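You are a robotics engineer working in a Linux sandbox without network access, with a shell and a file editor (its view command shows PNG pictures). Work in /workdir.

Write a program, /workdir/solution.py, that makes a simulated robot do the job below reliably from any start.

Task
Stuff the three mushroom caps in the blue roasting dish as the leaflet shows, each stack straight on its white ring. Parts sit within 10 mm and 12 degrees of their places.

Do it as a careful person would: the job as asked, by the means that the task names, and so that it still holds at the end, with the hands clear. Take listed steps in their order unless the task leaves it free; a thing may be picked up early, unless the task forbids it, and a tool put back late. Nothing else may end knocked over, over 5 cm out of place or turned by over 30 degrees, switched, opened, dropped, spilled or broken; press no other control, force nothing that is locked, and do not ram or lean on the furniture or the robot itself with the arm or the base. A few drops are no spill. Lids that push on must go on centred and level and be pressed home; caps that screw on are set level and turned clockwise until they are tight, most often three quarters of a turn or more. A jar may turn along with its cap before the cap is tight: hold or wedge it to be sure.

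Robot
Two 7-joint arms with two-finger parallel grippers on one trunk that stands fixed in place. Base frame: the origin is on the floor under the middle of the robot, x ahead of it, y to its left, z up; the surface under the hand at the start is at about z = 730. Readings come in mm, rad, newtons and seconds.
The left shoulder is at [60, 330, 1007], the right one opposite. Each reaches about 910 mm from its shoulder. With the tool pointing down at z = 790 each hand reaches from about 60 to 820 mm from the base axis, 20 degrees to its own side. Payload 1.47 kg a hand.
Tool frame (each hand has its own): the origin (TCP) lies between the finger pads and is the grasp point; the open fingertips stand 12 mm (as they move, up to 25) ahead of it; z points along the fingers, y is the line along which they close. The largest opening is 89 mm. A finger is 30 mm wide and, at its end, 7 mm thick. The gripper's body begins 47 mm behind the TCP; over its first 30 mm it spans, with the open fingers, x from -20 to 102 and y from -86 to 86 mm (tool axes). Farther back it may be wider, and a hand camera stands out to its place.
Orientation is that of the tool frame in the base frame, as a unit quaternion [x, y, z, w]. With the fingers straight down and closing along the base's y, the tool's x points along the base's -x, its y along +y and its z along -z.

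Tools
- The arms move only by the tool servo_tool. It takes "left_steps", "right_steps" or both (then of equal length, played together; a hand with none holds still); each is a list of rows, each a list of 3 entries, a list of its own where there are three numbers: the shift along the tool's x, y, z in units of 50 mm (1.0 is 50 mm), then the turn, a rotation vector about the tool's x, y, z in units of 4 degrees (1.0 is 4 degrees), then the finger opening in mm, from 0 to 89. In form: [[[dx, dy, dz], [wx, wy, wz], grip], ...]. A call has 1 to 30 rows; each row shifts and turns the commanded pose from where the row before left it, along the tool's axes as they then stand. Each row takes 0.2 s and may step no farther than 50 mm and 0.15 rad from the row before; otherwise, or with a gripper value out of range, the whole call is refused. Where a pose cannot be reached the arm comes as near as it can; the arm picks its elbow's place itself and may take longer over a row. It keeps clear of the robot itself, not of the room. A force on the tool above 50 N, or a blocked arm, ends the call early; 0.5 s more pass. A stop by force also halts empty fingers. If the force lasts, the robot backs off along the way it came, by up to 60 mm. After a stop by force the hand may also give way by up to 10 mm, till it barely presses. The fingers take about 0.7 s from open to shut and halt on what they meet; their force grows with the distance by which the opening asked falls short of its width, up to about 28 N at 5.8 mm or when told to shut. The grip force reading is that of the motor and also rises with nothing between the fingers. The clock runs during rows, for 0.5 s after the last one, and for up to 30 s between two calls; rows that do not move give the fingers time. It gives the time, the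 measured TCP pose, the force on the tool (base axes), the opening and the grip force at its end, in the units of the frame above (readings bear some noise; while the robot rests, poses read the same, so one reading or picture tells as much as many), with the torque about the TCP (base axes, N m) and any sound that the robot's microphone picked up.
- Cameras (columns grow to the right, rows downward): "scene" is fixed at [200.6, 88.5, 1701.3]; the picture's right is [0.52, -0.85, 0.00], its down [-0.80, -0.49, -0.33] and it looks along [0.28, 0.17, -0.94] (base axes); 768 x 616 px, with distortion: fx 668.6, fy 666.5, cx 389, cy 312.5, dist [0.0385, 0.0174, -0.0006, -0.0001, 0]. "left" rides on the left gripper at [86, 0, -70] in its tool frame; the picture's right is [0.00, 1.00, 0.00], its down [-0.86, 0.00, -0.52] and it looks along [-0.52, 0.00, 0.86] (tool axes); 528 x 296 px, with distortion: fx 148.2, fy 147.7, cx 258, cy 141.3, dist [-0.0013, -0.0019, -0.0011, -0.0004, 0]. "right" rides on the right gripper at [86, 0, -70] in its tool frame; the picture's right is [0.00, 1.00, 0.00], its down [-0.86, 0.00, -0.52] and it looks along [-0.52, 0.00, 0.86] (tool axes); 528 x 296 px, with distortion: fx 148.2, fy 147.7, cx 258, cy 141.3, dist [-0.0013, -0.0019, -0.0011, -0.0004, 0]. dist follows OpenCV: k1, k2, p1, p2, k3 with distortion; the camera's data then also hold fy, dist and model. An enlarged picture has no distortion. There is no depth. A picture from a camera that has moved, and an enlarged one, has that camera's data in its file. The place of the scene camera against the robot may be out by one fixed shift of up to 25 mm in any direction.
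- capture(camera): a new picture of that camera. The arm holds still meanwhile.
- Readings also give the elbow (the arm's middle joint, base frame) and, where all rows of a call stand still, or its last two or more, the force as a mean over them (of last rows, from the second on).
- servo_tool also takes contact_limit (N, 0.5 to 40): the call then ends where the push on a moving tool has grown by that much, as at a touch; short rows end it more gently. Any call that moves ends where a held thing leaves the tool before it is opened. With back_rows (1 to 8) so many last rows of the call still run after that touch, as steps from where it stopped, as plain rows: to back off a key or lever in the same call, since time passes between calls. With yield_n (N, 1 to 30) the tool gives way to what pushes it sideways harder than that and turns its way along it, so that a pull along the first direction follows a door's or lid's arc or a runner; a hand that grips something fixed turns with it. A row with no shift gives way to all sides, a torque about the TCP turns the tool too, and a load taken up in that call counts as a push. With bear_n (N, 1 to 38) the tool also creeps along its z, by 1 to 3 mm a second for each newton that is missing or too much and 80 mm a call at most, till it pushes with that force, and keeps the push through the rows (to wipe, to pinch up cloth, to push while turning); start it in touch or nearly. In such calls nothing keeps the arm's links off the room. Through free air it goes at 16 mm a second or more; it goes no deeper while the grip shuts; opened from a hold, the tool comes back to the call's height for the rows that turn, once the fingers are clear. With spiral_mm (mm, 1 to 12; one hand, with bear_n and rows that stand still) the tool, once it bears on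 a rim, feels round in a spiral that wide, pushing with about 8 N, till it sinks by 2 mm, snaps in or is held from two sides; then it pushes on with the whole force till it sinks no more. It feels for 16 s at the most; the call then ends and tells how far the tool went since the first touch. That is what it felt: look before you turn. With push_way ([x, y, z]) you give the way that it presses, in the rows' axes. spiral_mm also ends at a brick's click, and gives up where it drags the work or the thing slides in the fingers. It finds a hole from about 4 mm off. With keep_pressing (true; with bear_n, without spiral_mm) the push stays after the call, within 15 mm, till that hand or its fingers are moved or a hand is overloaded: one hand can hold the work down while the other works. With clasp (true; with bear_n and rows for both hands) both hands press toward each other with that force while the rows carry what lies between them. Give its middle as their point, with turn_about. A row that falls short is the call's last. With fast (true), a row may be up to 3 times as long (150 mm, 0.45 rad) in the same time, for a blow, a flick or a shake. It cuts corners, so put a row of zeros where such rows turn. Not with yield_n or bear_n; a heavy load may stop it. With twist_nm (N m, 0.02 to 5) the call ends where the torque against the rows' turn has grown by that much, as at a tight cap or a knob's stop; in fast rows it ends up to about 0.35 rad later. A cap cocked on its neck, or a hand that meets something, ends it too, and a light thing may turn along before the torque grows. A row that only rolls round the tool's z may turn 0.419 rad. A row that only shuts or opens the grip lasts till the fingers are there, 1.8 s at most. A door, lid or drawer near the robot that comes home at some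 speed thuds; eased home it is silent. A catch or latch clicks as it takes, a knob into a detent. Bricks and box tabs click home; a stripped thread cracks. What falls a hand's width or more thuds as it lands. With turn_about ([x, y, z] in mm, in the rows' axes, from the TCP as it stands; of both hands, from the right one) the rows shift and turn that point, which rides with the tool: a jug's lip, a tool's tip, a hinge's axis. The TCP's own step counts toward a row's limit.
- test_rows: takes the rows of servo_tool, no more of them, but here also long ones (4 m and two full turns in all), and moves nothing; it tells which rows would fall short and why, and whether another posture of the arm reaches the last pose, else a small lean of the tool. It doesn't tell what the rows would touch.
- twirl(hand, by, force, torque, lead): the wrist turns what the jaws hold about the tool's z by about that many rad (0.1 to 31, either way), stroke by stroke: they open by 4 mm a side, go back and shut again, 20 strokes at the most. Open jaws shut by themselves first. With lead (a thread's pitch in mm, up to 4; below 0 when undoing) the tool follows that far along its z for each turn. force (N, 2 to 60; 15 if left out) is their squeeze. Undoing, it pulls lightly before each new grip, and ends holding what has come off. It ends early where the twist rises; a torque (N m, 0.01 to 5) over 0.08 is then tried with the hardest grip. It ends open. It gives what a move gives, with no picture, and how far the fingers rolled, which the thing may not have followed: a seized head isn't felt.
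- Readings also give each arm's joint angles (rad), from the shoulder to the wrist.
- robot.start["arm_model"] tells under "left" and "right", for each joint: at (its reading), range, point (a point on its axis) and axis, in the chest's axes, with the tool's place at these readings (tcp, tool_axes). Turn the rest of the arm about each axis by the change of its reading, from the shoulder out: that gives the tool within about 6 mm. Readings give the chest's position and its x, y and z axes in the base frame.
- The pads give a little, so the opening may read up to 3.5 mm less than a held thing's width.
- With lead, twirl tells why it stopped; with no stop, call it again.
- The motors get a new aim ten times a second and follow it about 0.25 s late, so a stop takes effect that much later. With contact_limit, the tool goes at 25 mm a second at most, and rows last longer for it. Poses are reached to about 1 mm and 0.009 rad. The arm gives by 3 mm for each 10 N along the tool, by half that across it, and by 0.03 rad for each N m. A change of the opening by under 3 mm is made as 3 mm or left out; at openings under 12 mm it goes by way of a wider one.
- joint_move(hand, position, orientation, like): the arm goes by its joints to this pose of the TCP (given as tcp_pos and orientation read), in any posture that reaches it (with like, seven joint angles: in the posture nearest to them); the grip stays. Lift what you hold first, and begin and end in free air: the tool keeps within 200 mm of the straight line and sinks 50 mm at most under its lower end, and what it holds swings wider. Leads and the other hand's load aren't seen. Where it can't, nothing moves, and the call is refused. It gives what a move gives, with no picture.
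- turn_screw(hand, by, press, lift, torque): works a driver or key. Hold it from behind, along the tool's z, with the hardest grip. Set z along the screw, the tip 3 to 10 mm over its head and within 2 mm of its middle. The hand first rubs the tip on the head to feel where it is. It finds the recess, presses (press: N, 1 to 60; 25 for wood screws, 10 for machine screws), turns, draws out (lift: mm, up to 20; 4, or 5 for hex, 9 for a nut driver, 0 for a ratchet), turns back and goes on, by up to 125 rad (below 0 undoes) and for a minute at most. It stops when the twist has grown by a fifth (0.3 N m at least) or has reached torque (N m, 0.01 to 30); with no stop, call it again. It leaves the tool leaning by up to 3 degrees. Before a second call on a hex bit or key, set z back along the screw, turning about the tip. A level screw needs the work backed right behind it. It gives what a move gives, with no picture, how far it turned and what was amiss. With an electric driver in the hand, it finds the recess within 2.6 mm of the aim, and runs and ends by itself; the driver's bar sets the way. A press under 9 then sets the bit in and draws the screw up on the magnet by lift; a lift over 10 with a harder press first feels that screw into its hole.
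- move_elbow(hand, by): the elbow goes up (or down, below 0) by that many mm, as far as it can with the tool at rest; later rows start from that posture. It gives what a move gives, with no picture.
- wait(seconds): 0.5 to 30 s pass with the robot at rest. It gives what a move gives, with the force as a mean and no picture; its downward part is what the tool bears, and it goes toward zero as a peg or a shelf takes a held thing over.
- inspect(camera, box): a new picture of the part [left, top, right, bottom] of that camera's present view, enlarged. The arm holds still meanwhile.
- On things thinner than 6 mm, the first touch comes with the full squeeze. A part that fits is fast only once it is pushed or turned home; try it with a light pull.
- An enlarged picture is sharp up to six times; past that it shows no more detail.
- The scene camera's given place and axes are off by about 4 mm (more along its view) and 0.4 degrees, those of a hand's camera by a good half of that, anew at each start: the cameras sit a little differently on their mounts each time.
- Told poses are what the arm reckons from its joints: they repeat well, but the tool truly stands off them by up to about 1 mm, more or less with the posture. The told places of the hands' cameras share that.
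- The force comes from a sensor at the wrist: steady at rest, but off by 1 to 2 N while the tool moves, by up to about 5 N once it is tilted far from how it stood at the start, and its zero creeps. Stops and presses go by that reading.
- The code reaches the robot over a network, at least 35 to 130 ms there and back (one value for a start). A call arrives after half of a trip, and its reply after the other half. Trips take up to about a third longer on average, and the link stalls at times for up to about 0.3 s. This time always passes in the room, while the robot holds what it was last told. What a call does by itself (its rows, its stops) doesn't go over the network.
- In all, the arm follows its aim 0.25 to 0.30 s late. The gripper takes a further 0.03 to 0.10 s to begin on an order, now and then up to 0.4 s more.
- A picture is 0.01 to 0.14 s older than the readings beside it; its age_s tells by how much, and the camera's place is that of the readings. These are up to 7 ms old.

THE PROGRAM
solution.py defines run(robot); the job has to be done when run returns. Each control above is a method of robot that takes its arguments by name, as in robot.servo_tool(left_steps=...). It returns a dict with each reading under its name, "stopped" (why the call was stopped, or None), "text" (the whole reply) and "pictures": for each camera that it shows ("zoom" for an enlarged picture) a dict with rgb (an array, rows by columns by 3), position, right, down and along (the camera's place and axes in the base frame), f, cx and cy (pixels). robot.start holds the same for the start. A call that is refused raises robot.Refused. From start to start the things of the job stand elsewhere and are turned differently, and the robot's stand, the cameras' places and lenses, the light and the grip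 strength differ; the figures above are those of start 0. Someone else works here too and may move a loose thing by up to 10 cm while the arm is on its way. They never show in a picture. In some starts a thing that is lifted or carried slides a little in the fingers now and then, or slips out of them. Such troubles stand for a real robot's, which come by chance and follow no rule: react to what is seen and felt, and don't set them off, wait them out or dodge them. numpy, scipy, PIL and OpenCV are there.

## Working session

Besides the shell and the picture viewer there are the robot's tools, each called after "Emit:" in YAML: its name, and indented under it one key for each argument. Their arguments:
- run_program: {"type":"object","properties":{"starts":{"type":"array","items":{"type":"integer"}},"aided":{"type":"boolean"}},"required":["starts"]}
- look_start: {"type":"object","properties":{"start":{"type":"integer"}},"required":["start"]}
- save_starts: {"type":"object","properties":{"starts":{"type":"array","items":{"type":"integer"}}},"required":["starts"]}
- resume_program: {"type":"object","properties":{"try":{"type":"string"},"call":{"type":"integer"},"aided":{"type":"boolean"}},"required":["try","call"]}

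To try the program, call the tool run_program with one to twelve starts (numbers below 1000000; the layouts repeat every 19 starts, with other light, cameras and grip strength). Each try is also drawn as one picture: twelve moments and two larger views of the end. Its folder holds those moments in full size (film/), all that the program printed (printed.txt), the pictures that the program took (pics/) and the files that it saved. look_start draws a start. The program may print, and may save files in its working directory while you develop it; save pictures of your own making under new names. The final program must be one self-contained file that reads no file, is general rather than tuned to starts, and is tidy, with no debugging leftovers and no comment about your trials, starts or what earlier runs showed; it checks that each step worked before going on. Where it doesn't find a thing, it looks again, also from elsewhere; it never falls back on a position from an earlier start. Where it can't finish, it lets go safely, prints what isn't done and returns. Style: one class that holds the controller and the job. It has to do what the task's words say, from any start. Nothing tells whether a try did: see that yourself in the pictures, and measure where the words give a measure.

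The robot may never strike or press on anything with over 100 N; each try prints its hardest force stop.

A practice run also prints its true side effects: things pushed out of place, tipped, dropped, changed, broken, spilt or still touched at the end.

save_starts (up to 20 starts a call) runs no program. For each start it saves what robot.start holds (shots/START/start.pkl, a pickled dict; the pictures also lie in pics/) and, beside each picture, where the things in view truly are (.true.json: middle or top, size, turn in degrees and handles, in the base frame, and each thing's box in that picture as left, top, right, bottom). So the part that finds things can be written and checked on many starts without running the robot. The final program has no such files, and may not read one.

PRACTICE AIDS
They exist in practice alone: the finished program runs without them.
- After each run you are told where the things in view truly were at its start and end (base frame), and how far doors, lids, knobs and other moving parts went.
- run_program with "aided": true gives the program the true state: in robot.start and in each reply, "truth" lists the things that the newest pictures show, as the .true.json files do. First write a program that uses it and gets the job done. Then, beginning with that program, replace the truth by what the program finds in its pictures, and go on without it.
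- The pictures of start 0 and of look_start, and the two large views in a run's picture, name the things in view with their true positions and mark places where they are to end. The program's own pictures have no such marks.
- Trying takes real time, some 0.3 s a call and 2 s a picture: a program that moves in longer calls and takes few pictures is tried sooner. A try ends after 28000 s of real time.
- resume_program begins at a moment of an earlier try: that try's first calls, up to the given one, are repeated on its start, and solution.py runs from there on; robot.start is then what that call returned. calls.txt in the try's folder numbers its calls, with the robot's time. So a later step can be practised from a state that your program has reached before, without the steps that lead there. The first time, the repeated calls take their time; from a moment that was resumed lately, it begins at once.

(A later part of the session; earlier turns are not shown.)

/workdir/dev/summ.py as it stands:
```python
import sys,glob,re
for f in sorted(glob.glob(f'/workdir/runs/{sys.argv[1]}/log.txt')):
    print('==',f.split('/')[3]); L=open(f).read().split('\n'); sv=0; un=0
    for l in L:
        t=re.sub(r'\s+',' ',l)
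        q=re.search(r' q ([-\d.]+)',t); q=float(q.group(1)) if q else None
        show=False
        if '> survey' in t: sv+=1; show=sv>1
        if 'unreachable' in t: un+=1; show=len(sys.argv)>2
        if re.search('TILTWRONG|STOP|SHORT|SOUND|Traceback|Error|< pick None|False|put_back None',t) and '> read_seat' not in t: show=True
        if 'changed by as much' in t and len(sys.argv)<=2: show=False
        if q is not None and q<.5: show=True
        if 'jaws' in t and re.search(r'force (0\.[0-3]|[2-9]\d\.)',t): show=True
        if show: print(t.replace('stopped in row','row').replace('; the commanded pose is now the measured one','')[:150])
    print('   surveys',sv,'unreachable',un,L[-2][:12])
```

Emit:
run_program:
  starts: [123,126,129,130,132,146,143,144,133,134,138,147]
  aided: true

```text
start 123: the program ran to its end; ended at 746 s after 661 calls; force stops 0; side effects: none; picture: runs/021_start123/film.png
truly, at the start (base frame, mm): roasting dish middle [726.0, 97.0, 741.0], turned -94.0 degrees; mushroom cap middle [580.0, 169.0, 745.0], turned 81.0 degrees; lamb patty middle [550.0, -219.0, 747.0], turned -105.0 degrees; tomato slice middle [421.0, 187.0, 744.0], turned 134.0 degrees; goat cheese round middle [467.0, -95.0, 748.0], turned 90.0 degrees; mushroom cap middle [570.0, 33.0, 745.0], turned 140.0 degrees; lamb patty middle [650.0, -193.0, 747.0], turned 160.0 degrees; tomato slice middle [467.0, 67.0, 746.0], turned 115.0 degrees; goat cheese round middle [467.0, -161.0, 748.0], turned 90.0 degrees; mushroom cap middle [570.0, -89.0, 745.0], turned -170.0 degrees; lamb patty middle [741.0, -244.0, 746.0], turned -79.0 degrees; tomato slice middle [467.0, -16.0, 746.0], turned 140.0 degrees; goat cheese round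 middle [466.0, -240.0, 748.0], turned 65.0 degrees; lamb skewer middle [694.0, 337.0, 829.0], turned 90.0 degrees; lamb skewer middle [689.0, 401.0, 829.0], turned -176.0 degrees; lamb skewer middle [758.0, 338.0, 829.0], turned 137.0 degrees
truly, at the end (base frame, mm): roasting dish middle [726.0, 97.0, 741.0], turned -94.0 degrees; mushroom cap middle [728.0, 95.0, 751.0], turned 80.0 degrees; lamb patty middle [734.0, 203.0, 758.0], turned -126.0 degrees; tomato slice middle [736.0, 206.0, 774.0], turned 75.0 degrees; goat cheese round middle [725.0, 96.0, 788.0], turned 170.0 degrees; mushroom cap middle [734.0, 203.0, 750.0], turned 147.0 degrees; lamb patty middle [728.0, 95.0, 758.0], turned 161.0 degrees; tomato slice middle [721.0, -8.0, 774.0], turned 64.0 degrees; goat cheese round middle [735.0, 204.0, 788.0], turned 120.0 degrees; mushroom cap middle [721.0, -8.0, 750.0], turned 48.0 degrees; lamb patty middle [721.0, -9.0, 758.0], turned 0.0 degrees; tomato slice middle [726.0, 96.0, 774.0], turned -150.0 degrees; goat cheese round middle [721.0, -9.0, 788.0], turned 55.0 degrees; mixing wheel middle [492.0, -525.0, 754.0], turned 90.0 degrees; spout cap middle [492.0, -440.0, 748.0], turned 90.0 degrees; drying board middle [537.0, -480.0, 739.0], turned -90.0 degrees

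start 126: the program ran to its end; ended at 729 s after 669 calls; force stops 0; side effects: none; picture: runs/021_start126/film.png
truly, at the start (base frame, mm): roasting dish middle [575.0, 124.0, 741.0], turned -91.0 degrees; mushroom cap middle [431.0, 223.0, 745.0], turned 77.0 degrees; lamb patty middle [413.0, -200.0, 745.0], turned -12.0 degrees; tomato slice middle [301.0, 221.0, 746.0], turned 39.0 degrees; goat cheese round middle [317.0, -45.0, 748.0], turned 90.0 degrees; mushroom cap middle [420.0, 83.0, 745.0], turned 140.0 degrees; lamb patty middle [515.0, -144.0, 747.0], turned -102.0 degrees; tomato slice middle [277.0, 120.0, 746.0], turned 102.0 degrees; goat cheese round middle [317.0, -111.0, 748.0], turned 90.0 degrees; mushroom cap middle [440.0, -39.0, 745.0], turned -176.0 degrees; lamb patty middle [607.0, -197.0, 745.0], turned -63.0 degrees; tomato slice middle [317.0, 34.0, 746.0], turned 140.0 degrees; goat cheese round middle [340.0, -204.0, 748.0], turned -163.0 degrees; lamb skewer middle [544.0, 387.0, 829.0], turned 90.0 degrees; lamb skewer middle [608.0, 388.0, 829.0], turned 137.0 degrees; lamb skewer middle [539.0, 451.0, 829.0], turned -176.0 degrees
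truly, at the end (base frame, mm): roasting dish middle [575.0, 124.0, 741.0], turned -91.0 degrees; mushroom cap middle [577.0, 126.0, 750.0], turned 63.0 degrees; lamb patty middle [577.0, 127.0, 758.0], turned -102.0 degrees; tomato slice middle [576.0, 125.0, 774.0], turned 50.0 degrees; goat cheese round middle [575.0, 123.0, 788.0], turned 171.0 degrees; mushroom cap middle [573.0, 15.0, 750.0], turned 180.0 degrees; lamb patty middle [577.0, 228.0, 758.0], turned -12.0 degrees; tomato slice middle [577.0, 229.0, 774.0], turned 73.0 degrees; goat cheese round middle [577.0, 229.0, 788.0], turned 160.0 degrees; mushroom cap middle [578.0, 229.0, 751.0], turned -104.0 degrees; lamb patty middle [575.0, 15.0, 758.0], turned -153.0 degrees; tomato slice middle [575.0, 16.0, 774.0], turned -180.0 degrees; goat cheese round middle [573.0, 16.0, 788.0], turned 177.0 degrees; mixing wheel middle [342.0, -475.0, 754.0], turned 90.0 degrees; sealing ring middle [427.0, -475.0, 750.0], turned 90.0 degrees; spout cap middle [342.0, -390.0, 748.0], turned 90.0 degrees

start 129: the program ran to its end; ended at 853 s after 778 calls; force stops 0; side effects: none; picture: runs/021_start129/film.png
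truly, at the start (base frame, mm): roasting dish middle [623.0, 77.0, 741.0], turned -90.0 degrees; mushroom cap middle [477.0, 180.0, 745.0], turned 84.0 degrees; lamb patty middle [437.0, -251.0, 744.0], turned 23.0 degrees; tomato slice middle [337.0, 167.0, 746.0], turned -70.0 degrees; goat cheese round middle [367.0, -95.0, 748.0], turned 90.0 degrees; mushroom cap middle [470.0, 33.0, 745.0], turned 140.0 degrees; lamb patty middle [533.0, -195.0, 747.0], turned -152.0 degrees; tomato slice middle [367.0, 67.0, 746.0], turned 115.0 degrees; goat cheese round middle [348.0, -156.0, 748.0], turned 76.0 degrees; mushroom cap middle [483.0, -85.0, 745.0], turned -176.0 degrees; lamb patty middle [651.0, -216.0, 747.0], turned -71.0 degrees; tomato slice middle [320.0, -27.0, 743.0], turned -29.0 degrees; goat cheese round middle [318.0, -236.0, 744.0], turned -12.0 degrees; lamb skewer middle [594.0, 337.0, 829.0], turned 90.0 degrees; topping board middle [367.0, -35.0, 735.0], turned -90.0 degrees; lamb skewer middle [658.0, 338.0, 829.0], turned 137.0 degrees
truly, at the end (base frame, mm): roasting dish middle [623.0, 77.0, 741.0], turned -90.0 degrees; mushroom cap middle [624.0, 181.0, 750.0], turned 163.0 degrees; lamb patty middle [625.0, -27.0, 758.0], turned -66.0 degrees; tomato slice middle [622.0, 75.0, 774.0], turned -29.0 degrees; goat cheese round middle [622.0, 183.0, 788.0], turned -169.0 degrees; mushroom cap middle [623.0, 77.0, 750.0], turned -115.0 degrees; lamb patty middle [623.0, 76.0, 758.0], turned 178.0 degrees; tomato slice middle [624.0, -29.0, 774.0], turned 146.0 degrees; goat cheese round middle [624.0, -30.0, 788.0], turned 56.0 degrees; mushroom cap middle [627.0, -28.0, 750.0], turned 136.0 degrees; lamb patty middle [625.0,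 181.0, 758.0], turned -91.0 degrees; tomato slice middle [622.0, 182.0, 774.0], turned -38.0 degrees; goat cheese round middle [622.0, 74.0, 788.0], turned 170.0 degrees; mixing wheel middle [392.0, -525.0, 754.0], turned 90.0 degrees; spout cap middle [392.0, -440.0, 748.0], turned 90.0 degrees; drying board middle [437.0, -480.0, 739.0], turned -90.0 degrees

start 130: the program ran to its end; ended at 685 s after 656 calls; force stops 0; side effects: none; picture: runs/021_start130/film.png
truly, at the start (base frame, mm): roasting dish middle [583.0, 59.0, 741.0], turned -88.0 degrees; mushroom cap middle [437.0, 202.0, 745.0], turned 93.0 degrees; lamb patty middle [417.0, -193.0, 747.0], turned 90.0 degrees; tomato slice middle [316.0, 272.0, 736.0], turned 172.0 degrees; goat cheese round middle [293.0, 146.0, 748.0], turned 134.0 degrees; mushroom cap middle [421.0, 71.0, 745.0], turned 150.0 degrees; lamb patty middle [528.0, -170.0, 747.0], turned -67.0 degrees; tomato slice middle [317.0, 67.0, 746.0], turned 115.0 degrees; goat cheese round middle [307.0, -168.0, 748.0], turned 1.0 degrees; mushroom cap middle [420.0, -89.0, 745.0], turned -170.0 degrees; lamb patty middle [624.0, -186.0, 747.0], turned 40.0 degrees; tomato slice middle [317.0, -16.0, 746.0], turned 140.0 degrees; goat cheese round middle [317.0, -227.0, 748.0], turned 90.0 degrees; patty board middle [500.0, -193.0, 734.0], turned -90.0 degrees; lamb skewer middle [544.0, 337.0, 829.0], turned 90.0 degrees; topping board middle [317.0, -35.0, 735.0], turned -90.0 degrees
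truly, at the end (base frame, mm): roasting dish middle [583.0, 59.0, 741.0], turned -88.0 degrees; mushroom cap middle [578.0, 167.0, 750.0], turned -117.0 degrees; lamb patty middle [585.0, -50.0, 758.0], turned 127.0 degrees; tomato slice middle [576.0, 166.0, 774.0], turned -169.0 degrees; goat cheese round middle [574.0, 166.0, 788.0], turned 174.0 degrees; mushroom cap middle [582.0, 61.0, 750.0], turned -117.0 degrees; lamb patty middle [575.0, 168.0, 758.0], turned 23.0 degrees; tomato slice middle [582.0, 60.0, 774.0], turned 135.0 degrees; goat cheese round middle [585.0, -49.0, 788.0], turned -69.0 degrees; mushroom cap middle [586.0, -49.0, 750.0], turned 56.0 degrees; lamb patty middle [582.0, 61.0, 758.0], turned 82.0 degrees; tomato slice middle [585.0, -49.0, 774.0], turned -139.0 degrees; goat cheese round middle [580.0, 60.0, 788.0], turned 70.0 degrees; mixing wheel middle [342.0, -525.0, 754.0], turned 90.0 degrees; spout cap middle [342.0, -440.0, 748.0], turned 90.0 degrees; sealing ring middle [427.0, -525.0, 750.0], turned 90.0 degrees

start 132: the program ran to its end; ended at 869 s after 764 calls; force stops 0; side effects: none; picture: runs/021_start132/film.png
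truly, at the start (base frame, mm): roasting dish middle [700.0, 120.0, 741.0], turned -92.0 degrees; mushroom cap middle [548.0, 218.0, 745.0], turned 99.0 degrees; lamb patty middle [517.0, -143.0, 747.0], turned 90.0 degrees; tomato slice middle [486.0, 357.0, 736.0], turned 23.0 degrees; goat cheese round middle [439.0, -146.0, 748.0], turned -67.0 degrees; mushroom cap middle [520.0, 83.0, 745.0], turned 140.0 degrees; lamb patty middle [593.0, -195.0, 745.0], turned -97.0 degrees; tomato slice middle [388.0, 162.0, 746.0], turned -75.0 degrees; goat cheese round middle [415.0, -87.0, 748.0], turned 90.0 degrees; mushroom cap middle [520.0, -39.0, 745.0], turned -170.0 degrees; lamb patty middle [674.0, -116.0, 747.0], turned 85.0 degrees; tomato slice middle [414.0, 58.0, 746.0], turned 140.0 degrees; goat cheese round middle [379.0, -161.0, 748.0], turned 87.0 degrees; patty board middle [600.0, -143.0, 734.0], turned -90.0 degrees; topping board middle [414.0, 39.0, 735.0], turned -90.0 degrees; shaker lid middle [527.0, -382.0, 766.0], turned 90.0 degrees
truly, at the end (base frame, mm): roasting dish middle [700.0, 120.0, 741.0], turned -92.0 degrees; mushroom cap middle [706.0, 225.0, 750.0], turned 157.0 degrees; lamb patty middle [706.0, 225.0, 758.0], turned -171.0 degrees; tomato slice middle [699.0, 15.0, 774.0], turned 44.0 degrees; goat cheese round middle [701.0, 118.0, 788.0], turned 63.0 degrees; mushroom cap middle [700.0, 14.0, 750.0], turned -156.0 degrees; lamb patty middle [699.0, 14.0, 758.0], turned -168.0 degrees; tomato slice middle [702.0, 120.0, 774.0], turned -74.0 degrees; goat cheese round middle [703.0, 227.0, 788.0], turned -180.0 degrees; mushroom cap middle [703.0, 119.0, 751.0], turned -49.0 degrees; lamb patty middle [703.0,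 118.0, 758.0], turned 125.0 degrees; tomato slice middle [704.0, 227.0, 774.0], turned 140.0 degrees; goat cheese round middle [698.0, 14.0, 788.0], turned 48.0 degrees; mixing wheel middle [442.0, -475.0, 754.0], turned 90.0 degrees; spout cap middle [442.0, -390.0, 748.0], turned 90.0 degrees; drying board middle [487.0, -430.0, 739.0], turned -90.0 degrees

start 146: the program ran to its end; ended at 981 s after 830 calls; force stops 0; side effects: none; picture: runs/021_start146/film.png
truly, at the start (base frame, mm): roasting dish middle [634.0, 51.0, 741.0], turned -95.0 degrees; mushroom cap middle [477.0, 194.0, 745.0], turned 83.0 degrees; lamb patty middle [467.0, -193.0, 747.0], turned 90.0 degrees; tomato slice middle [361.0, 195.0, 745.0], turned 58.0 degrees; goat cheese round middle [318.0, -104.0, 744.0], turned 74.0 degrees; mushroom cap middle [470.0, 33.0, 745.0], turned 140.0 degrees; lamb patty middle [607.0, -186.0, 747.0], turned 63.0 degrees; tomato slice middle [344.0, 108.0, 746.0], turned -166.0 degrees; goat cheese round middle [391.0, -214.0, 748.0], turned 20.0 degrees; mushroom cap middle [470.0, -89.0, 745.0], turned -170.0 degrees; lamb patty middle [786.0, -218.0, 739.0], turned -76.0 degrees; tomato slice middle [341.0, 19.0, 746.0], turned 103.0 degrees; goat cheese round middle [319.0, -240.0, 744.0], turned -148.0 degrees; lamb skewer middle [594.0, 337.0, 829.0], turned 90.0 degrees; lamb skewer middle [658.0, 338.0, 829.0], turned 137.0 degrees; lamb skewer middle [589.0, 401.0, 829.0], turned -176.0 degrees
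truly, at the end (base frame, mm): roasting dish middle [634.0, 51.0, 741.0], turned -95.0 degrees; mushroom cap middle [635.0, 50.0, 750.0], turned 130.0 degrees; lamb patty middle [636.0, 50.0, 758.0], turned 29.0 degrees; tomato slice middle [643.0, 157.0, 774.0], turned 120.0 degrees; goat cheese round middle [641.0, 157.0, 788.0], turned 74.0 degrees; mushroom cap middle [644.0, 154.0, 750.0], turned 127.0 degrees; lamb patty middle [627.0, -57.0, 758.0], turned 4.0 degrees; tomato slice middle [636.0, 53.0, 774.0], turned 164.0 degrees; goat cheese round middle [625.0, -55.0, 788.0], turned -1.0 degrees; mushroom cap middle [627.0, -56.0, 750.0], turned 132.0 degrees; lamb patty middle [643.0, 154.0, 758.0], turned -26.0 degrees; tomato slice middle [626.0, -55.0, 774.0], turned -28.0 degrees; goat cheese round middle [636.0, 52.0, 788.0], turned -1.0 degrees; mixing wheel middle [392.0, -525.0, 754.0], turned 90.0 degrees; spout cap middle [392.0, -440.0, 748.0], turned 90.0 degrees; drying board middle [437.0, -480.0, 739.0], turned -90.0 degrees

start 143: the program ran to its end; ended at 809 s after 743 calls; force stops 0; side effects: none; picture: runs/021_start143/film.png
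truly, at the start (base frame, mm): roasting dish middle [664.0, 72.0, 741.0], turned -91.0 degrees; mushroom cap middle [533.0, 185.0, 745.0], turned 91.0 degrees; lamb patty middle [530.0, -242.0, 746.0], turned -152.0 degrees; tomato slice middle [415.0, 132.0, 746.0], turned 158.0 degrees; goat cheese round middle [407.0, -98.0, 748.0], turned 88.0 degrees; mushroom cap middle [527.0, 40.0, 745.0], turned 178.0 degrees; lamb patty middle [634.0, -231.0, 747.0], turned -131.0 degrees; tomato slice middle [389.0, 236.0, 736.0], turned -32.0 degrees; goat cheese round middle [405.0, -164.0, 748.0], turned 88.0 degrees; mushroom cap middle [520.0, -89.0, 745.0], turned -170.0 degrees; lamb patty middle [832.0, -154.0, 739.0], turned 33.0 degrees; tomato slice middle [379.0, 8.0, 746.0], turned 3.0 degrees; goat cheese round middle [403.0, -230.0, 748.0], turned 88.0 degrees; shaker lid middle [527.0, -432.0, 766.0], turned 90.0 degrees; spout cap middle [442.0, -440.0, 748.0], turned 90.0 degrees; lamb skewer middle [644.0, 337.0, 829.0], turned 90.0 degrees
truly, at the end (base frame, mm): roasting dish middle [664.0, 72.0, 741.0], turned -91.0 degrees; mushroom cap middle [665.0, 179.0, 750.0], turned -172.0 degrees; lamb patty middle [664.0, -32.0, 758.0], turned 118.0 degrees; tomato slice middle [666.0, 71.0, 774.0], turned -142.0 degrees; goat cheese round middle [665.0, 177.0, 788.0], turned 178.0 degrees; mushroom cap middle [666.0, 71.0, 750.0], turned -130.0 degrees; lamb patty middle [667.0, 71.0, 758.0], turned -131.0 degrees; tomato slice middle [664.0, 179.0, 774.0], turned -12.0 degrees; goat cheese round middle [663.0, 71.0, 788.0], turned 48.0 degrees; mushroom cap middle [664.0, -33.0, 751.0], turned 131.0 degrees; lamb patty middle [665.0, 180.0,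 758.0], turned 53.0 degrees; tomato slice middle [662.0, -31.0, 774.0], turned -87.0 degrees; goat cheese round middle [661.0, -32.0, 788.0], turned 49.0 degrees; mixing wheel middle [442.0, -525.0, 754.0], turned 90.0 degrees; spout cap middle [442.0, -440.0, 748.0], turned 90.0 degrees; drying board middle [487.0, -480.0, 739.0], turned -90.0 degrees

start 144: the program ran to its end; ended at 958 s after 823 calls; force stops 0; side effects: none; picture: runs/021_start144/film.png
truly, at the start (base frame, mm): roasting dish middle [686.0, 57.0, 741.0], turned -87.0 degrees; mushroom cap middle [541.0, 177.0, 745.0], turned 84.0 degrees; lamb patty middle [687.0, -217.0, 747.0], turned -180.0 degrees; tomato slice middle [477.0, 297.0, 736.0], turned 105.0 degrees; goat cheese round middle [381.0, -94.0, 748.0], turned 30.0 degrees; mushroom cap middle [524.0, 35.0, 745.0], turned 136.0 degrees; lamb patty middle [600.0, -193.0, 747.0], turned 160.0 degrees; tomato slice middle [388.0, 80.0, 746.0], turned 14.0 degrees; goat cheese round middle [495.0, -215.0, 746.0], turned 129.0 degrees; mushroom cap middle [520.0, -89.0, 745.0], turned -170.0 degrees; lamb patty middle [826.0, -171.0, 739.0], turned -49.0 degrees; tomato slice middle [417.0, -16.0, 746.0], turned 140.0 degrees; goat cheese round middle [433.0, -266.0, 746.0], turned -7.0 degrees; topping board middle [417.0, -35.0, 735.0], turned -90.0 degrees; lamb skewer middle [644.0, 337.0, 829.0], turned 90.0 degrees; lamb skewer middle [639.0, 401.0, 829.0], turned -176.0 degrees
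truly, at the end (base frame, mm): roasting dish middle [686.0, 57.0, 741.0], turned -87.0 degrees; mushroom cap middle [683.0, 164.0, 750.0], turned 152.0 degrees; lamb patty middle [693.0, -49.0, 758.0], turned 159.0 degrees; tomato slice middle [685.0, 55.0, 774.0], turned -116.0 degrees; goat cheese round middle [680.0, 163.0, 788.0], turned 119.0 degrees; mushroom cap middle [685.0, 59.0, 750.0], turned 125.0 degrees; lamb patty middle [686.0, 58.0, 758.0], turned 156.0 degrees; tomato slice middle [681.0, 163.0, 774.0], turned 54.0 degrees; goat cheese round middle [691.0, -50.0, 788.0], turned 109.0 degrees; mushroom cap middle [694.0, -49.0, 750.0], turned 141.0 degrees; lamb patty middle [682.0, 164.0, 758.0], turned -61.0 degrees; tomato slice middle [692.0, -49.0, 774.0], turned 49.0 degrees; goat cheese round middle [688.0, 55.0, 788.0], turned -79.0 degrees; mixing wheel middle [442.0, -525.0, 754.0], turned 90.0 degrees; spout cap middle [442.0, -440.0, 748.0], turned 90.0 degrees; drying board middle [487.0, -480.0, 739.0], turned -90.0 degrees

start 133: the program ran to its end; ended at 712 s after 641 calls; force stops 0; side effects: none; picture: runs/021_start133/film.png
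truly, at the start (base frame, mm): roasting dish middle [638.0, 213.0, 741.0], turned -93.0 degrees; mushroom cap middle [485.0, 366.0, 745.0], turned 91.0 degrees; lamb patty middle [464.0, -48.0, 747.0], turned 89.0 degrees; tomato slice middle [404.0, 467.0, 736.0], turned -14.0 degrees; goat cheese round middle [324.0, 52.0, 746.0], turned -164.0 degrees; mushroom cap middle [479.0, 202.0, 745.0], turned 126.0 degrees; lamb patty middle [547.0, -80.0, 747.0], turned 8.0 degrees; tomato slice middle [326.0, 220.0, 745.0], turned 149.0 degrees; goat cheese round middle [332.0, -21.0, 748.0], turned -52.0 degrees; mushroom cap middle [469.0, 58.0, 745.0], turned -175.0 degrees; lamb patty middle [644.0, -41.0, 747.0], turned -46.0 degrees; tomato slice middle [367.0, 134.0, 746.0], turned 140.0 degrees; goat cheese round middle [399.0, -100.0, 748.0], turned 163.0 degrees; lamb skewer middle [594.0, 487.0, 829.0], turned 90.0 degrees; lamb skewer middle [658.0, 487.0, 829.0], turned 137.0 degrees; lamb skewer middle [589.0, 551.0, 829.0], turned -176.0 degrees
truly, at the end (base frame, mm): roasting dish middle [638.0, 213.0, 741.0], turned -93.0 degrees; mushroom cap middle [645.0, 317.0, 750.0], turned 23.0 degrees; lamb patty middle [644.0, 316.0, 758.0], turned -150.0 degrees; tomato slice middle [638.0, 213.0, 774.0], turned -13.0 degrees; goat cheese round middle [642.0, 317.0, 788.0], turned -127.0 degrees; mushroom cap middle [634.0, 104.0, 750.0], turned -180.0 degrees; lamb patty middle [635.0, 105.0, 758.0], turned 100.0 degrees; tomato slice middle [634.0, 107.0, 774.0], turned 152.0 degrees; goat cheese round middle [632.0, 106.0, 788.0], turned 28.0 degrees; mushroom cap middle [639.0, 211.0, 750.0], turned -165.0 degrees; lamb patty middle [639.0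, 211.0, 758.0], turned 45.0 degrees; tomato slice middle [642.0, 316.0, 774.0], turned -160.0 degrees; goat cheese round middle [637.0, 213.0, 788.0], turned -107.0 degrees; mixing wheel middle [392.0, -375.0, 754.0], turned 90.0 degrees; lamb skewer middle [589.0, 551.0, 829.0], turned -176.0 degrees; lamb skewer middle [591.0, 613.0, 829.0], turned -82.0 degrees

start 134: the program ran to its end; ended at 672 s after 641 calls; force stops 0; side effects: none; picture: runs/021_start134/film.png
truly, at the start (base frame, mm): roasting dish middle [695.0, 112.0, 741.0], turned -93.0 degrees; mushroom cap middle [544.0, 244.0, 745.0], turned 97.0 degrees; lamb patty middle [493.0, -162.0, 747.0], turned -76.0 degrees; tomato slice middle [417.0, 200.0, 746.0], turned 90.0 degrees; goat cheese round middle [383.0, -17.0, 748.0], turned 108.0 degrees; mushroom cap middle [543.0, 103.0, 745.0], turned 161.0 degrees; lamb patty middle [606.0, -156.0, 747.0], turned 164.0 degrees; tomato slice middle [385.0, 68.0, 746.0], turned 63.0 degrees; goat cheese round middle [373.0, -106.0, 746.0], turned -119.0 degrees; mushroom cap middle [520.0, -39.0, 745.0], turned -170.0 degrees; lamb patty middle [708.0, -188.0, 747.0], turned 39.0 degrees; tomato slice middle [506.0, 368.0, 736.0], turned 176.0 degrees; goat cheese round middle [364.0, -177.0, 743.0], turned -76.0 degrees; shaker lid middle [527.0, -382.0, 766.0], turned 90.0 degrees; spout cap middle [442.0, -390.0, 748.0], turned 90.0 degrees; patty board middle [606.0, -156.0, 734.0], turned -86.0 degrees
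truly, at the end (base frame, mm): roasting dish middle [695.0, 112.0, 741.0], turned -93.0 degrees; mushroom cap middle [697.0, 114.0, 750.0], turned 37.0 degrees; lamb patty middle [696.0, 114.0, 758.0], turned -15.0 degrees; tomato slice middle [689.0, 6.0, 774.0], turned 130.0 degrees; goat cheese round middle [694.0, 113.0, 788.0], turned -173.0 degrees; mushroom cap middle [703.0, 219.0, 751.0], turned 130.0 degrees; lamb patty middle [702.0, 220.0, 759.0], turned -126.0 degrees; tomato slice middle [696.0, 114.0, 774.0], turned 83.0 degrees; goat cheese round middle [702.0, 220.0, 788.0], turned 28.0 degrees; mushroom cap middle [691.0, 6.0, 750.0], turned -50.0 degrees; lamb patty middle [690.0, 6.0, 758.0], turned 29.0 degrees; tomato slice middle [702.0, 221.0, 774.0], turned -94.0 degrees; goat cheese round middle [688.0, 6.0, 788.0], turned 115.0 degrees; mixing wheel middle [442.0, -475.0, 754.0], turned 90.0 degrees; spout cap middle [442.0, -390.0, 748.0], turned 90.0 degrees; drying board middle [487.0, -430.0, 739.0], turned -90.0 degrees

start 138: the program ran to its end; ended at 873 s after 783 calls; force stops 0; side effects: none; picture: runs/021_start138/film.png
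truly, at the start (base frame, mm): roasting dish middle [533.0, 56.0, 741.0], turned -95.0 degrees; mushroom cap middle [383.0, 203.0, 745.0], turned 79.0 degrees; lamb patty middle [393.0, -198.0, 747.0], turned 88.0 degrees; tomato slice middle [270.0, 182.0, 746.0], turned 30.0 degrees; goat cheese round middle [267.0, -95.0, 748.0], turned 90.0 degrees; mushroom cap middle [371.0, 62.0, 745.0], turned 153.0 degrees; lamb patty middle [476.0, -201.0, 747.0], turned 158.0 degrees; tomato slice middle [224.0, 92.0, 744.0], turned 175.0 degrees; goat cheese round middle [252.0, -160.0, 748.0], turned 8.0 degrees; mushroom cap middle [370.0, -89.0, 745.0], turned -170.0 degrees; lamb patty middle [559.0, -203.0, 747.0], turned -132.0 degrees; tomato slice middle [267.0, -16.0, 746.0], turned 140.0 degrees; goat cheese round middle [267.0, -227.0, 748.0], turned 90.0 degrees; lamb skewer middle [494.0, 337.0, 829.0], turned 90.0 degrees; lamb skewer middle [558.0, 337.0, 829.0], turned 137.0 degrees; patty board middle [476.0, -201.0, 734.0], turned -92.0 degrees
truly, at the end (base frame, mm): roasting dish middle [533.0, 56.0, 741.0], turned -95.0 degrees; mushroom cap middle [533.0, 58.0, 750.0], turned -124.0 degrees; lamb patty middle [543.0, 164.0, 758.0], turned 57.0 degrees; tomato slice middle [532.0, 57.0, 774.0], turned 60.0 degrees; goat cheese round middle [532.0, 56.0, 788.0], turned 161.0 degrees; mushroom cap middle [543.0, 163.0, 750.0], turned -129.0 degrees; lamb patty middle [532.0, 59.0, 758.0], turned 148.0 degrees; tomato slice middle [544.0, 162.0, 774.0], turned 165.0 degrees; goat cheese round middle [540.0, 162.0, 788.0], turned 89.0 degrees; mushroom cap middle [524.0, -50.0, 750.0], turned 79.0 degrees; lamb patty middle [523.0, -51.0, 758.0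], turned 79.0 degrees; tomato slice middle [522.0, -50.0, 774.0], turned -150.0 degrees; goat cheese round middle [522.0, -50.0, 788.0], turned 20.0 degrees; mixing wheel middle [292.0, -525.0, 754.0], turned 90.0 degrees; sealing ring middle [377.0, -525.0, 750.0], turned 90.0 degrees; spout cap middle [292.0, -440.0, 748.0], turned 90.0 degrees

start 147: the program ran to its end; ended at 854 s after 744 calls; force stops 0; side effects: none; picture: runs/021_start147/film.png
truly, at the start (base frame, mm): roasting dish middle [694.0, 62.0, 741.0], turned -91.0 degrees; mushroom cap middle [507.0, 271.0, 745.0], turned 76.0 degrees; lamb patty middle [503.0, -253.0, 747.0], turned 93.0 degrees; tomato slice middle [386.0, 257.0, 736.0], turned -65.0 degrees; goat cheese round middle [417.0, -95.0, 748.0], turned 90.0 degrees; mushroom cap middle [543.0, 51.0, 745.0], turned 146.0 degrees; lamb patty middle [609.0, -207.0, 747.0], turned 160.0 degrees; tomato slice middle [417.0, 67.0, 746.0], turned 115.0 degrees; goat cheese round middle [417.0, -161.0, 748.0], turned 90.0 degrees; mushroom cap middle [519.0, -97.0, 745.0], turned -176.0 degrees; lamb patty middle [790.0, -184.0, 739.0], turned 126.0 degrees; tomato slice middle [417.0, -16.0, 746.0], turned 140.0 degrees; goat cheese round middle [417.0, -227.0, 748.0], turned 90.0 degrees; lamb skewer middle [644.0, 337.0, 829.0], turned 90.0 degrees; lamb skewer middle [639.0, 401.0, 829.0], turned -176.0 degrees; lamb skewer middle [708.0, 338.0, 829.0], turned 137.0 degrees
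truly, at the end (base frame, mm): roasting dish middle [694.0, 62.0, 741.0], turned -91.0 degrees; mushroom cap middle [700.0, 170.0, 751.0], turned 24.0 degrees; lamb patty middle [694.0, -42.0, 758.0], turned 4.0 degrees; tomato slice middle [699.0, 167.0, 774.0], turned -15.0 degrees; goat cheese round middle [696.0, 168.0, 788.0], turned -172.0 degrees; mushroom cap middle [698.0, 63.0, 750.0], turned 65.0 degrees; lamb patty middle [698.0, 62.0, 758.0], turned 150.0 degrees; tomato slice middle [697.0, 62.0, 774.0], turned 155.0 degrees; goat cheese round middle [697.0, 63.0, 788.0], turned 40.0 degrees; mushroom cap middle [693.0, -42.0, 750.0], turned 73.0 degrees; lamb patty middle [700.0, 168.0, 759.0], turned 145.0 degrees; tomato slice middle [692.0, -42.0, 774.0], turned 50.0 degrees; goat cheese round middle [692.0, -43.0, 788.0], turned 30.0 degrees; mixing wheel middle [442.0, -525.0, 754.0], turned 90.0 degrees; spout cap middle [442.0, -440.0, 748.0], turned 90.0 degrees; drying board middle [487.0, -480.0, 739.0], turned -90.0 degrees
```

```bash
cd /workdir; python3 dev/summ.py '021_*' | cut -c1-140
```

```text
== 021_start123
 93 115.6 fit seat_shift ring 1 q 0.47 [734. 202.3 737. ] tilt 0 from guess [-1.1 0.5 0. ] err [0.6 0.5 0. ] tt 0 
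 183 213.7 fit seat_shift ring 1 q 0.47 [720. -10.4 737. ] tilt 0 from guess [-0.8 -2.1 0. ] err [ 1.3 -2.6 0. ] tt 0 
   surveys 1 unreachable 0  661  746.2 
== 021_start126
 116 124.9 fit pick cap 1 q 0.30 [478.1 -6.6 745.5] tilt 0 from guess [38.3 32.7 -0. ] err [68.1 34.4 0.5] tt 0 
 116 124.9 < pick None cpu 0.3 
 194 200.4 fit seat_shift ring 1 q 0.46 [576.7 228.5 737. ] tilt 0 from guess [ 0.3 -1. 0. ] err [-0.1 -0.5 0. ] tt 0 
 332 373.2 fit pick patty 1 q 0.49 [ 515.1 -144.7 747.7] tilt 0 from guess [ 1. -1.9 -0. ] err [ 0.1 -0.7 0.7] tt 0 
   surveys 1 unreachable 0  669  729.2 
== 021_start129
 139 150.3 STOP left row 6 (left hand): the held thing left the tool [493.8 32.9 826.1]
 140 150.3 fit check_hold cap 1 q 0.16 [517.1 70.7 800.3] tilt 3 from guess [ 6.4 -2.4 2.6] err [37.1 37.7 54.3] tt 0 
 144 154.8 jaws 9 8.4 force 0.08
 144 154.8 < deliver False cpu 0.2 
 144 154.8 < stack_one False cpu 2.2 
 144 154.8 > survey 
 413 451.3 fit check_hold patty 1 q 0.40 [ 653.8 -211.6 793.8] tilt 0 from guess [2.1 3.6 3.9] err [ 2.8 3.4 46.8] tt 0 
 417 455.8 jaws 55 54.8 force 0.10
 417 455.8 < pick None cpu 0.7 
   surveys 2 unreachable 0  778  853.4 
== 021_start130
   surveys 1 unreachable 0  656  684.7 
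== 021_start132
 60 67.1 fit read_seat cap 3 q 0.44 [704.2 235.7 756.2] tilt 24 from guess [ 8.2 13.7 5.7] err [156.2 17.7 11.2] tt 0 
 60 67.1 fit read_seat cap 3 q 0.38 [702.2 236.1 745.1] tilt 10 from guess [ -2. 0.4 -11.2] err [154.2 18.1 0.1] tt 0 
 155 170.1 < stack_one False cpu 0.8 
 155 170.1 > survey 
 444 508.4 STOP left row 5 (left hand): the held thing left the tool [656.6 119.4 815.6]
 461 522.7 < stack_one False cpu 3.7 
 461 522.7 > survey 
   surveys 3 unreachable 0  764  869.4 
== 021_start133
 85 96.3 fit seat_shift ring 1 q 0.48 [633.9 105.9 737. ] tilt 0 from guess [1.2 0.1 0. ] err [ 1.4 -2.2 0. ] tt 0 
   surveys 1 unreachable 0  641  711.7 
== 021_start134
   surveys 1 unreachable 0  641  671.8 
== 021_start138
 135 153.0 STOP left row 4 (left hand): the held thing left the tool [411.3 93.8 822.5]
 136 153.0 fit check_hold cap 1 q 0.37 [418. 137. 793.9] tilt 2 from guess [13.7 3.1 1.1] err [ 25. -37. 48.9] tt 0 
 140 157.7 jaws 9 7.8 force 0.05
 140 157.7 < deliver False cpu 0.1 
 140 157.7 < stack_one False cpu 2.0 
 140 157.7 > survey 
 229 262.3 fit seat_shift ring 1 q 0.47 [534.6 56.7 737. ] tilt 0 from guess [0.8 0.8 0. ] err [1.6 0.7 0. ] tt 0 
 647 714.7 < pick None cpu 0.3 
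   surveys 2 unreachable 14  784  872.8 
== 021_start143
 226 243.3 STOP right row 1 (right hand): the held thing left the tool [ 530.6 -247.5 767.8]
 323 353.2 STOP right row 1 (right hand): the held thing left the tool [ 827.7 -154.2 763. ]
 329 360.1 STOP right row 1 (right hand): the held thing left the tool [ 827.8 -154.3 763.1]
 335 366.3 fit check_hold patty 1 q 0.28 [ 833.2 -153.2 780.8] tilt 1 from guess [ 0.3 0.2 -1.2] err [ 1.2 -0.2 41.8] tt 0 
 339 370.7 jaws 53 53.2 force 0.05
 339 370.7 < pick None cpu 0.7 
 362 395.7 STOP right row 1 (right hand): the held thing left the tool [ 828. -153.9 760.6]
 416 458.9 STOP left row 1 (left hand): the held thing left the tool [416. 130.5 769.6]
 510 555.4 STOP right row 4 (right hand): the held thing left the tool [424.1 -3.2 809.7]
 553 597.1 STOP right row 6 (right hand): the held thing left the tool [ 404.1 -228.9 799.1]
 555 598.1 fit check_hold cheese 1 q 0.44 [ 408.9 -222.5 779.3] tilt 7 from guess [ 4.7 6.4 -10.4] err [ 6.9 7.5 31.3] tt 0 
 559 602.5 jaws 37 36.0 force 0.00
 559 602.5 < pick None cpu 0.5 
   surveys 1 unreachable 0  743  809.3 
== 021_start144
 276 316.6 fit check_hold patty 1 q 0.28 [ 607.8 -191.2 783.4] tilt 3 from guess [ 7.9 3.1 -5.3] err [ 6.8 6.8 36.4] tt 0 
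 280 321.3 jaws 55 54.7 force 0.08
 280 321.3 < pick None cpu 0.6 
 351 409.4 jaws 55 54.7 force 0.30
 365 424.4 fit check_hold patty 1 q 0.29 [ 827.2 -171. 778.6] tilt 4 from guess [ 0.4 0.9 -3.1] err [ 0.2 -0. 39.6] tt 0 
 369 429.1 jaws 53 52.8 force 0.03
 369 429.1 < pick None cpu 0.6 
 442 519.4 STOP left row 14 (left hand): the held thing left the tool [542.9 198. 887.4]
 443 519.4 fit check_hold tomato 1 q 0.18 [546.9 198.7 867.7] tilt 4 from guess [ 3.4 1.6 -0.2] err [ 21.9 -27.3 131.7] tt 0 
 447 524.2 jaws 48 47.9 force 0.03
 447 524.2 < deliver False cpu 0.2 
 447 524.2 < stack_one False cpu 2.6 
 447 524.2 > survey 
   surveys 2 unreachable 0  823  957.5 
== 021_start146
 263 291.1 fit pick patty 1 q 0.20 [ 457.6 -181.9 747. ] tilt 0 from guess [-10.9 10.7 0. ] err [-81.4 13.1 0. ] tt 0 
 263 291.1 < pick None cpu 0.5 
 273 297.5 fit locate patty 3 q 0.10 [ 498.7 -310.5 844.4] tilt 82 from guess [ 30.2 -117.9 97.3] err [ -40.3 -115.5 97.4] tt 0 
 273 297.5 fit locate patty 3 q 0.18 [ 516. -314.2 835.6] tilt 63 from guess [17.3 -3.7 -8.8] err [ -23. -119.2 88.6] tt 0 
 273 297.5 < stack_one False cpu 1.1 
 273 297.5 > survey 
 390 458.2 fit check_hold patty 1 q 0.19 [543.2 167.8 794. ] tilt 2 from guess [6.2 7.4 6.6] err [-92.8 117.8 36. ] tt 0 
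 394 463.0 jaws 54 54.0 force 0.08
 394 463.0 < deliver False cpu 0.3 
 394 463.0 < stack_one False cpu 3.7 
 394 463.0 > survey 
 458 544.0 fit read_seat patty 3 q 0.33 [659.2 163. 792.6] tilt 25 from guess [13.3 9.8 34.1] err [ 23.2 113. 34.6] tt 0 
 458 544.0 fit read_seat patty 3 q 0.38 [656.6 164.5 793.6] tilt 12 from guess [-2.6 1.5 1. ] err [ 20.6 114.5 35.6] tt 0 
   surveys 3 unreachable 0  830  980.6 
== 021_start147
 274 312.6 fit check_hold patty 1 q 0.30 [ 613.2 -203.3 784.4] tilt 2 from guess [ 4.1 2.2 -5.5] err [ 5.2 1.7 37.4] tt 0 
 278 317.2 jaws 55 54.9 force 0.10
 278 317.2 < pick None cpu 0.6 
 570 643.6 fit pick cheese 1 q 0.18 [406.1 -80.1 748.4] tilt 0 from guess [-12.1 13.4 0. ] err [ -1.9 -54.1 0.4] tt 0 
 570 643.6 < pick None cpu 0.4 
 633 718.3 fit locate cheese 3 q 0.30 [405.6 -23.4 762.8] tilt 35 from guess [-12.5 70.1 14.4] err [-2.4 2.6 14.8] tt 0 
 633 718.3 fit locate cheese 3 q 0.46 [403.2 -25. 756.1] tilt 62 from guess [-2.4 -1.6 -6.7] err [-4.8 1. 8.1] tt 0 
 633 718.3 < stack_one False cpu 1.0 
 633 718.3 > survey 
   surveys 2 unreachable 0  744  853.9 
```

```bash
cd /workdir; s(){ echo "== $1"; awk -v a=$2 -v b=$3 '$1>=a && $1<=b' runs/021_start$1/log.txt | sed 's/  */ /g' | cut -c1-${4:-190}; }; s 132 145 200 420; s 132 430 520; s 146 375 470
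```

```text
== 132
 146 163.5 fit read_seat cap 3 q 0.70 [701.4 13.2 750.9] tilt 0 from guess [ 2.8 -0.4 0.4] err [ 1.4 -0.8 0.9] tt 0 
 146 163.5 < read_seat True cpu 0.4 
 146 163.5 < stack_one True cpu 3.1 
 146 163.5 > stack_one cap [544. 215. 741.7] -> [704.6 226.8 737.1]
 155 170.1 fit locate cap 3 q 0.73 [548.9 272.7 745.7] tilt 2 from guess [ 4.9 57.7 4. ] err [0.9 0.7 0.7] tt 0 
 155 170.1 fit locate cap 3 q 0.73 [549.2 272.8 745.9] tilt 1 from guess [0.3 0.1 0.2] err [1.2 0.8 0.9] tt 0 
 155 170.1 < stack_one False cpu 0.8 
 155 170.1 > survey 
 184 205.8 < survey True cpu 7.6 [('tomato', [386.0, 161.0, 748.0], 0.99), ('tomato', [412.0, 57.0, 748.0], 0.98), ('cheese', [438.0, -143.0, 747.0], 0.93), ('cheese', [378.0, -159.0, 747.0], 0.93), ('cheese', [416.0, -85.0, 747.0], 0.92), ('tomato', [482.0, 349.0, 748.0], 0.91), ('patty', [590.0, -193.0, 746.0], 0.9), ('cap', [544.0, 271.0, 742.0], 0.75), ('patty', [668.0, -119.0, 746.0], 0.69), ('patty', [514.0, -1
 184 205.8 > stack_one cap [544. 271. 741.7] -> [704.6 226.8 737.1]
 193 218.9 fit locate cap 3 q 0.68 [547.4 270.9 746.2] tilt 1 from guess [ 3.4 -0.1 4.5] err [-0.6 -1.1 1.2] tt 0 
 193 218.9 > pick 
 197 224.8 fit pick cap 1 q 0.70 [547.4 271.1 746.2] tilt 0 from guess [-0. 0.1 -0. ] err [-0.6 -0.9 1.2] tt 0 
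== 132
 430 492.2 fit pick tomato 1 q 1.10 [487.8 356.5 736.8] tilt 0 from guess [-0.3 -0.6 0. ] err [ 1.8 -0.5 0.8] tt 0 
 437 501.2 jaws 48 48.8 force 1.32
 439 503.2 fit check_hold tomato 1 q 1.09 [484.1 359.5 771.7] tilt 7 from guess [-3.9 2.6 -7.1] err [-1.9 1.5 -5.3] tt 0 
 439 503.2 < pick ('left', 'cost 0.1', array([-0. , 0. , 19.2]), array([ 0., 0., -1.]), 'yaw 150') cpu 0.5 
 439 503.2 > deliver 
 442 506.6 fit seat_shift patty 1 q 0.63 [705.7 118.1 758.5] tilt 0 from guess [ 1.4 -0.1 0. ] err [ 2.7 0.1 -0.5] tt 0 
 443 506.6 fit check_hold tomato 1 q 1.11 [588.4 118.9 788.9] tilt 6 from guess [-5.5 -0.3 -5.9] err [-2.6 -0.1 -5.1] tt 0 
 444 508.4 STOP left stopped in row 5 (left hand): the held thing left the tool; the commanded pose is now the measured one [656.6 119.4 815.6]
 451 517.1 < deliver True cpu 0.3 
 451 517.1 > read_seat (array([701.6, 119.4, 736.9]), ['cap', 'patty'], True)
 461 522.7 fit read_seat tomato 3 q 0.59 [707.1 117.9 764.2] tilt 13 from guess [ 4.1 -1. -9.8] err [88.1 -2.1 16.2] tt 30 
 461 522.7 fit read_seat tomato 3 q 0.59 [707.1 117.9 764.2] tilt 14 from guess [0.1 0. 0.1] err [88.1 -2.1 16.2] tt 30 
 461 522.7 fit read_seat patty 3 q 0.64 [703.4 117.4 759.5] tilt 10 from guess [-0.7 -0.7 1. ] err [ 0.4 -0.6 0.5] tt 0 
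 461 522.7 < read_seat True cpu 1.1 
 461 522.7 < stack_one False cpu 3.7 
 461 522.7 > survey 
 490 557.3 < survey True cpu 6.0 [('tomato', [386.0, 161.0, 748.0], 1.0), ('cheese', [438.0, -143.0, 747.0], 0.95), ('cheese', [378.0, -157.0, 747.0], 0.95), ('cheese', [416.0, -85.0, 747.0]
 490 557.3 > stack_one tomato [386. 161. 747.6] -> [701.6 119.4 736.9]
 499 570.5 fit locate tomato 3 q 1.04 [388.8 161.6 746.5] tilt 2 from guess [ 2.8 0.6 -1.1] err [ 0.8 -0.4 0.5] tt 0 
 499 570.5 > pick 
 503 575.4 fit pick tomato 1 q 1.07 [389.1 161.5 746.4] tilt 0 from guess [ 0.4 -0.1 -0. ] err [ 1.1 -0.5 0.4] tt 0 
 510 584.6 jaws 48 48.8 force 1.70
 512 586.7 fit check_hold tomato 1 q 1.09 [385.7 165.1 781.6] tilt 9 from guess [-3.1 3.7 -6.7] err [-2.3 3.1 -6.4] tt 1 
 512 586.7 < pick ('left', 'cost 0.0', array([-0. , 0. , 19.2]), array([ 0., 0., -1.]), 'yaw 140') cpu 0.5 
 512 586.7 > deliver 
 515 589.8 fit seat_shift patty 1 q 0.50 [705.7 118.8 758.5] tilt 0 from guess [2.3 1.3 0. ] err [ 2.7 0.8 -0.5] tt 0 
 516 589.8 fit check_hold tomato 1 q 1.12 [588.4 121.5 789.1] tilt 8 from guess [-4.3 3.9 -5.7] err [-1.6 2.5 -5.9] tt 1 
== 146
 376 438.6 jaws 55 55.1 force 0.57
 382 445.1 jaws 54 54.8 force 0.97
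 384 447.2 fit check_hold patty 1 q 0.76 [ 787.5 -217.8 780. ] tilt 2 from guess [ 0.5 -0. -1.1] err [ 0.5 0.2 -1. ] tt 1 
 384 447.2 < pick ('right', 'cost 14.7', array([-7. , 0. , 23.5]), array([ 0.6, 0. , -0.8]), 'yaw -110') cpu 0.6 
 384 447.2 > deliver 
 389 458.2 fit seat_shift cap 1 q 0.60 [645.4 155.2 750.5] tilt 0 from guess [-0.5 2. 0. ] err [ 1.4 0.2 -0.5] tt 0 
 390 458.2 fit check_hold patty 1 q 0.19 [543.2 167.8 794. ] tilt 2 from guess [6.2 7.4 6.6] err [-92.8 117.8 36. ] tt 0 
 394 463.0 jaws 54 54.0 force 0.08
 394 463.0 < deliver False cpu 0.3 
 394 463.0 < stack_one False cpu 3.7 
 394 463.0 > survey 
 423 499.9 > read_seat (array([625.7, -54. , 735.9]), ['cap', 'patty'], False)
 436 519.0 fit read_seat patty 3 q 0.64 [627.2 -56.5 759.3] tilt 9 from guess [-1. -1.7 0.8] err [0.2 0.5 1.3] tt 0 
 436 519.0 < read_seat True cpu 0.5 
 436 519.0 > read_seat (array([635.2, 50. , 737. ]), ['cap', 'patty'], False)
 449 536.2 fit read_seat patty 3 q 0.63 [635.9 49.7 759.4] tilt 10 from guess [-1.6 0.3 0.9] err [-0.1 -0.3 1.4] tt 0 
 449 536.2 < read_seat True cpu 0.5 
 449 536.2 > read_seat (array([643.8, 155.1, 737.1]), ['cap'], False)
 458 544.0 fit read_seat patty 3 q 0.33 [659.2 163. 792.6] tilt 25 from guess [13.3 9.8 34.1] err [ 23.2 113. 34.6] tt 0 
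 458 544.0 fit read_seat patty 3 q 0.38 [656.6 164.5 793.6] tilt 12 from guess [-2.6 1.5 1. ] err [ 20.6 114.5 35.6] tt 0 
 458 544.0 fit read_seat cap 3 q 0.72 [645.7 154.8 750.9] tilt 1 from guess [ 1.8 -0.3 0.4] err [ 1.7 -0.2 -0.1] tt 0 
 458 544.0 < read_seat True cpu 0.9 
 458 544.0 < survey True cpu 8.4 [('tomato', [342.0, 107.0, 748.0], 1.0), ('tomato', [338.0, 19.0, 748.0], 0.99), ('tomato', [358.0, 193.0, 748.0], 0.96), ('cheese', [390.0, -211.0, 747.0], 
 458 544.0 > stack_one patty [512. -87. 745.7] -> [643.6 156.7 737.1]
```

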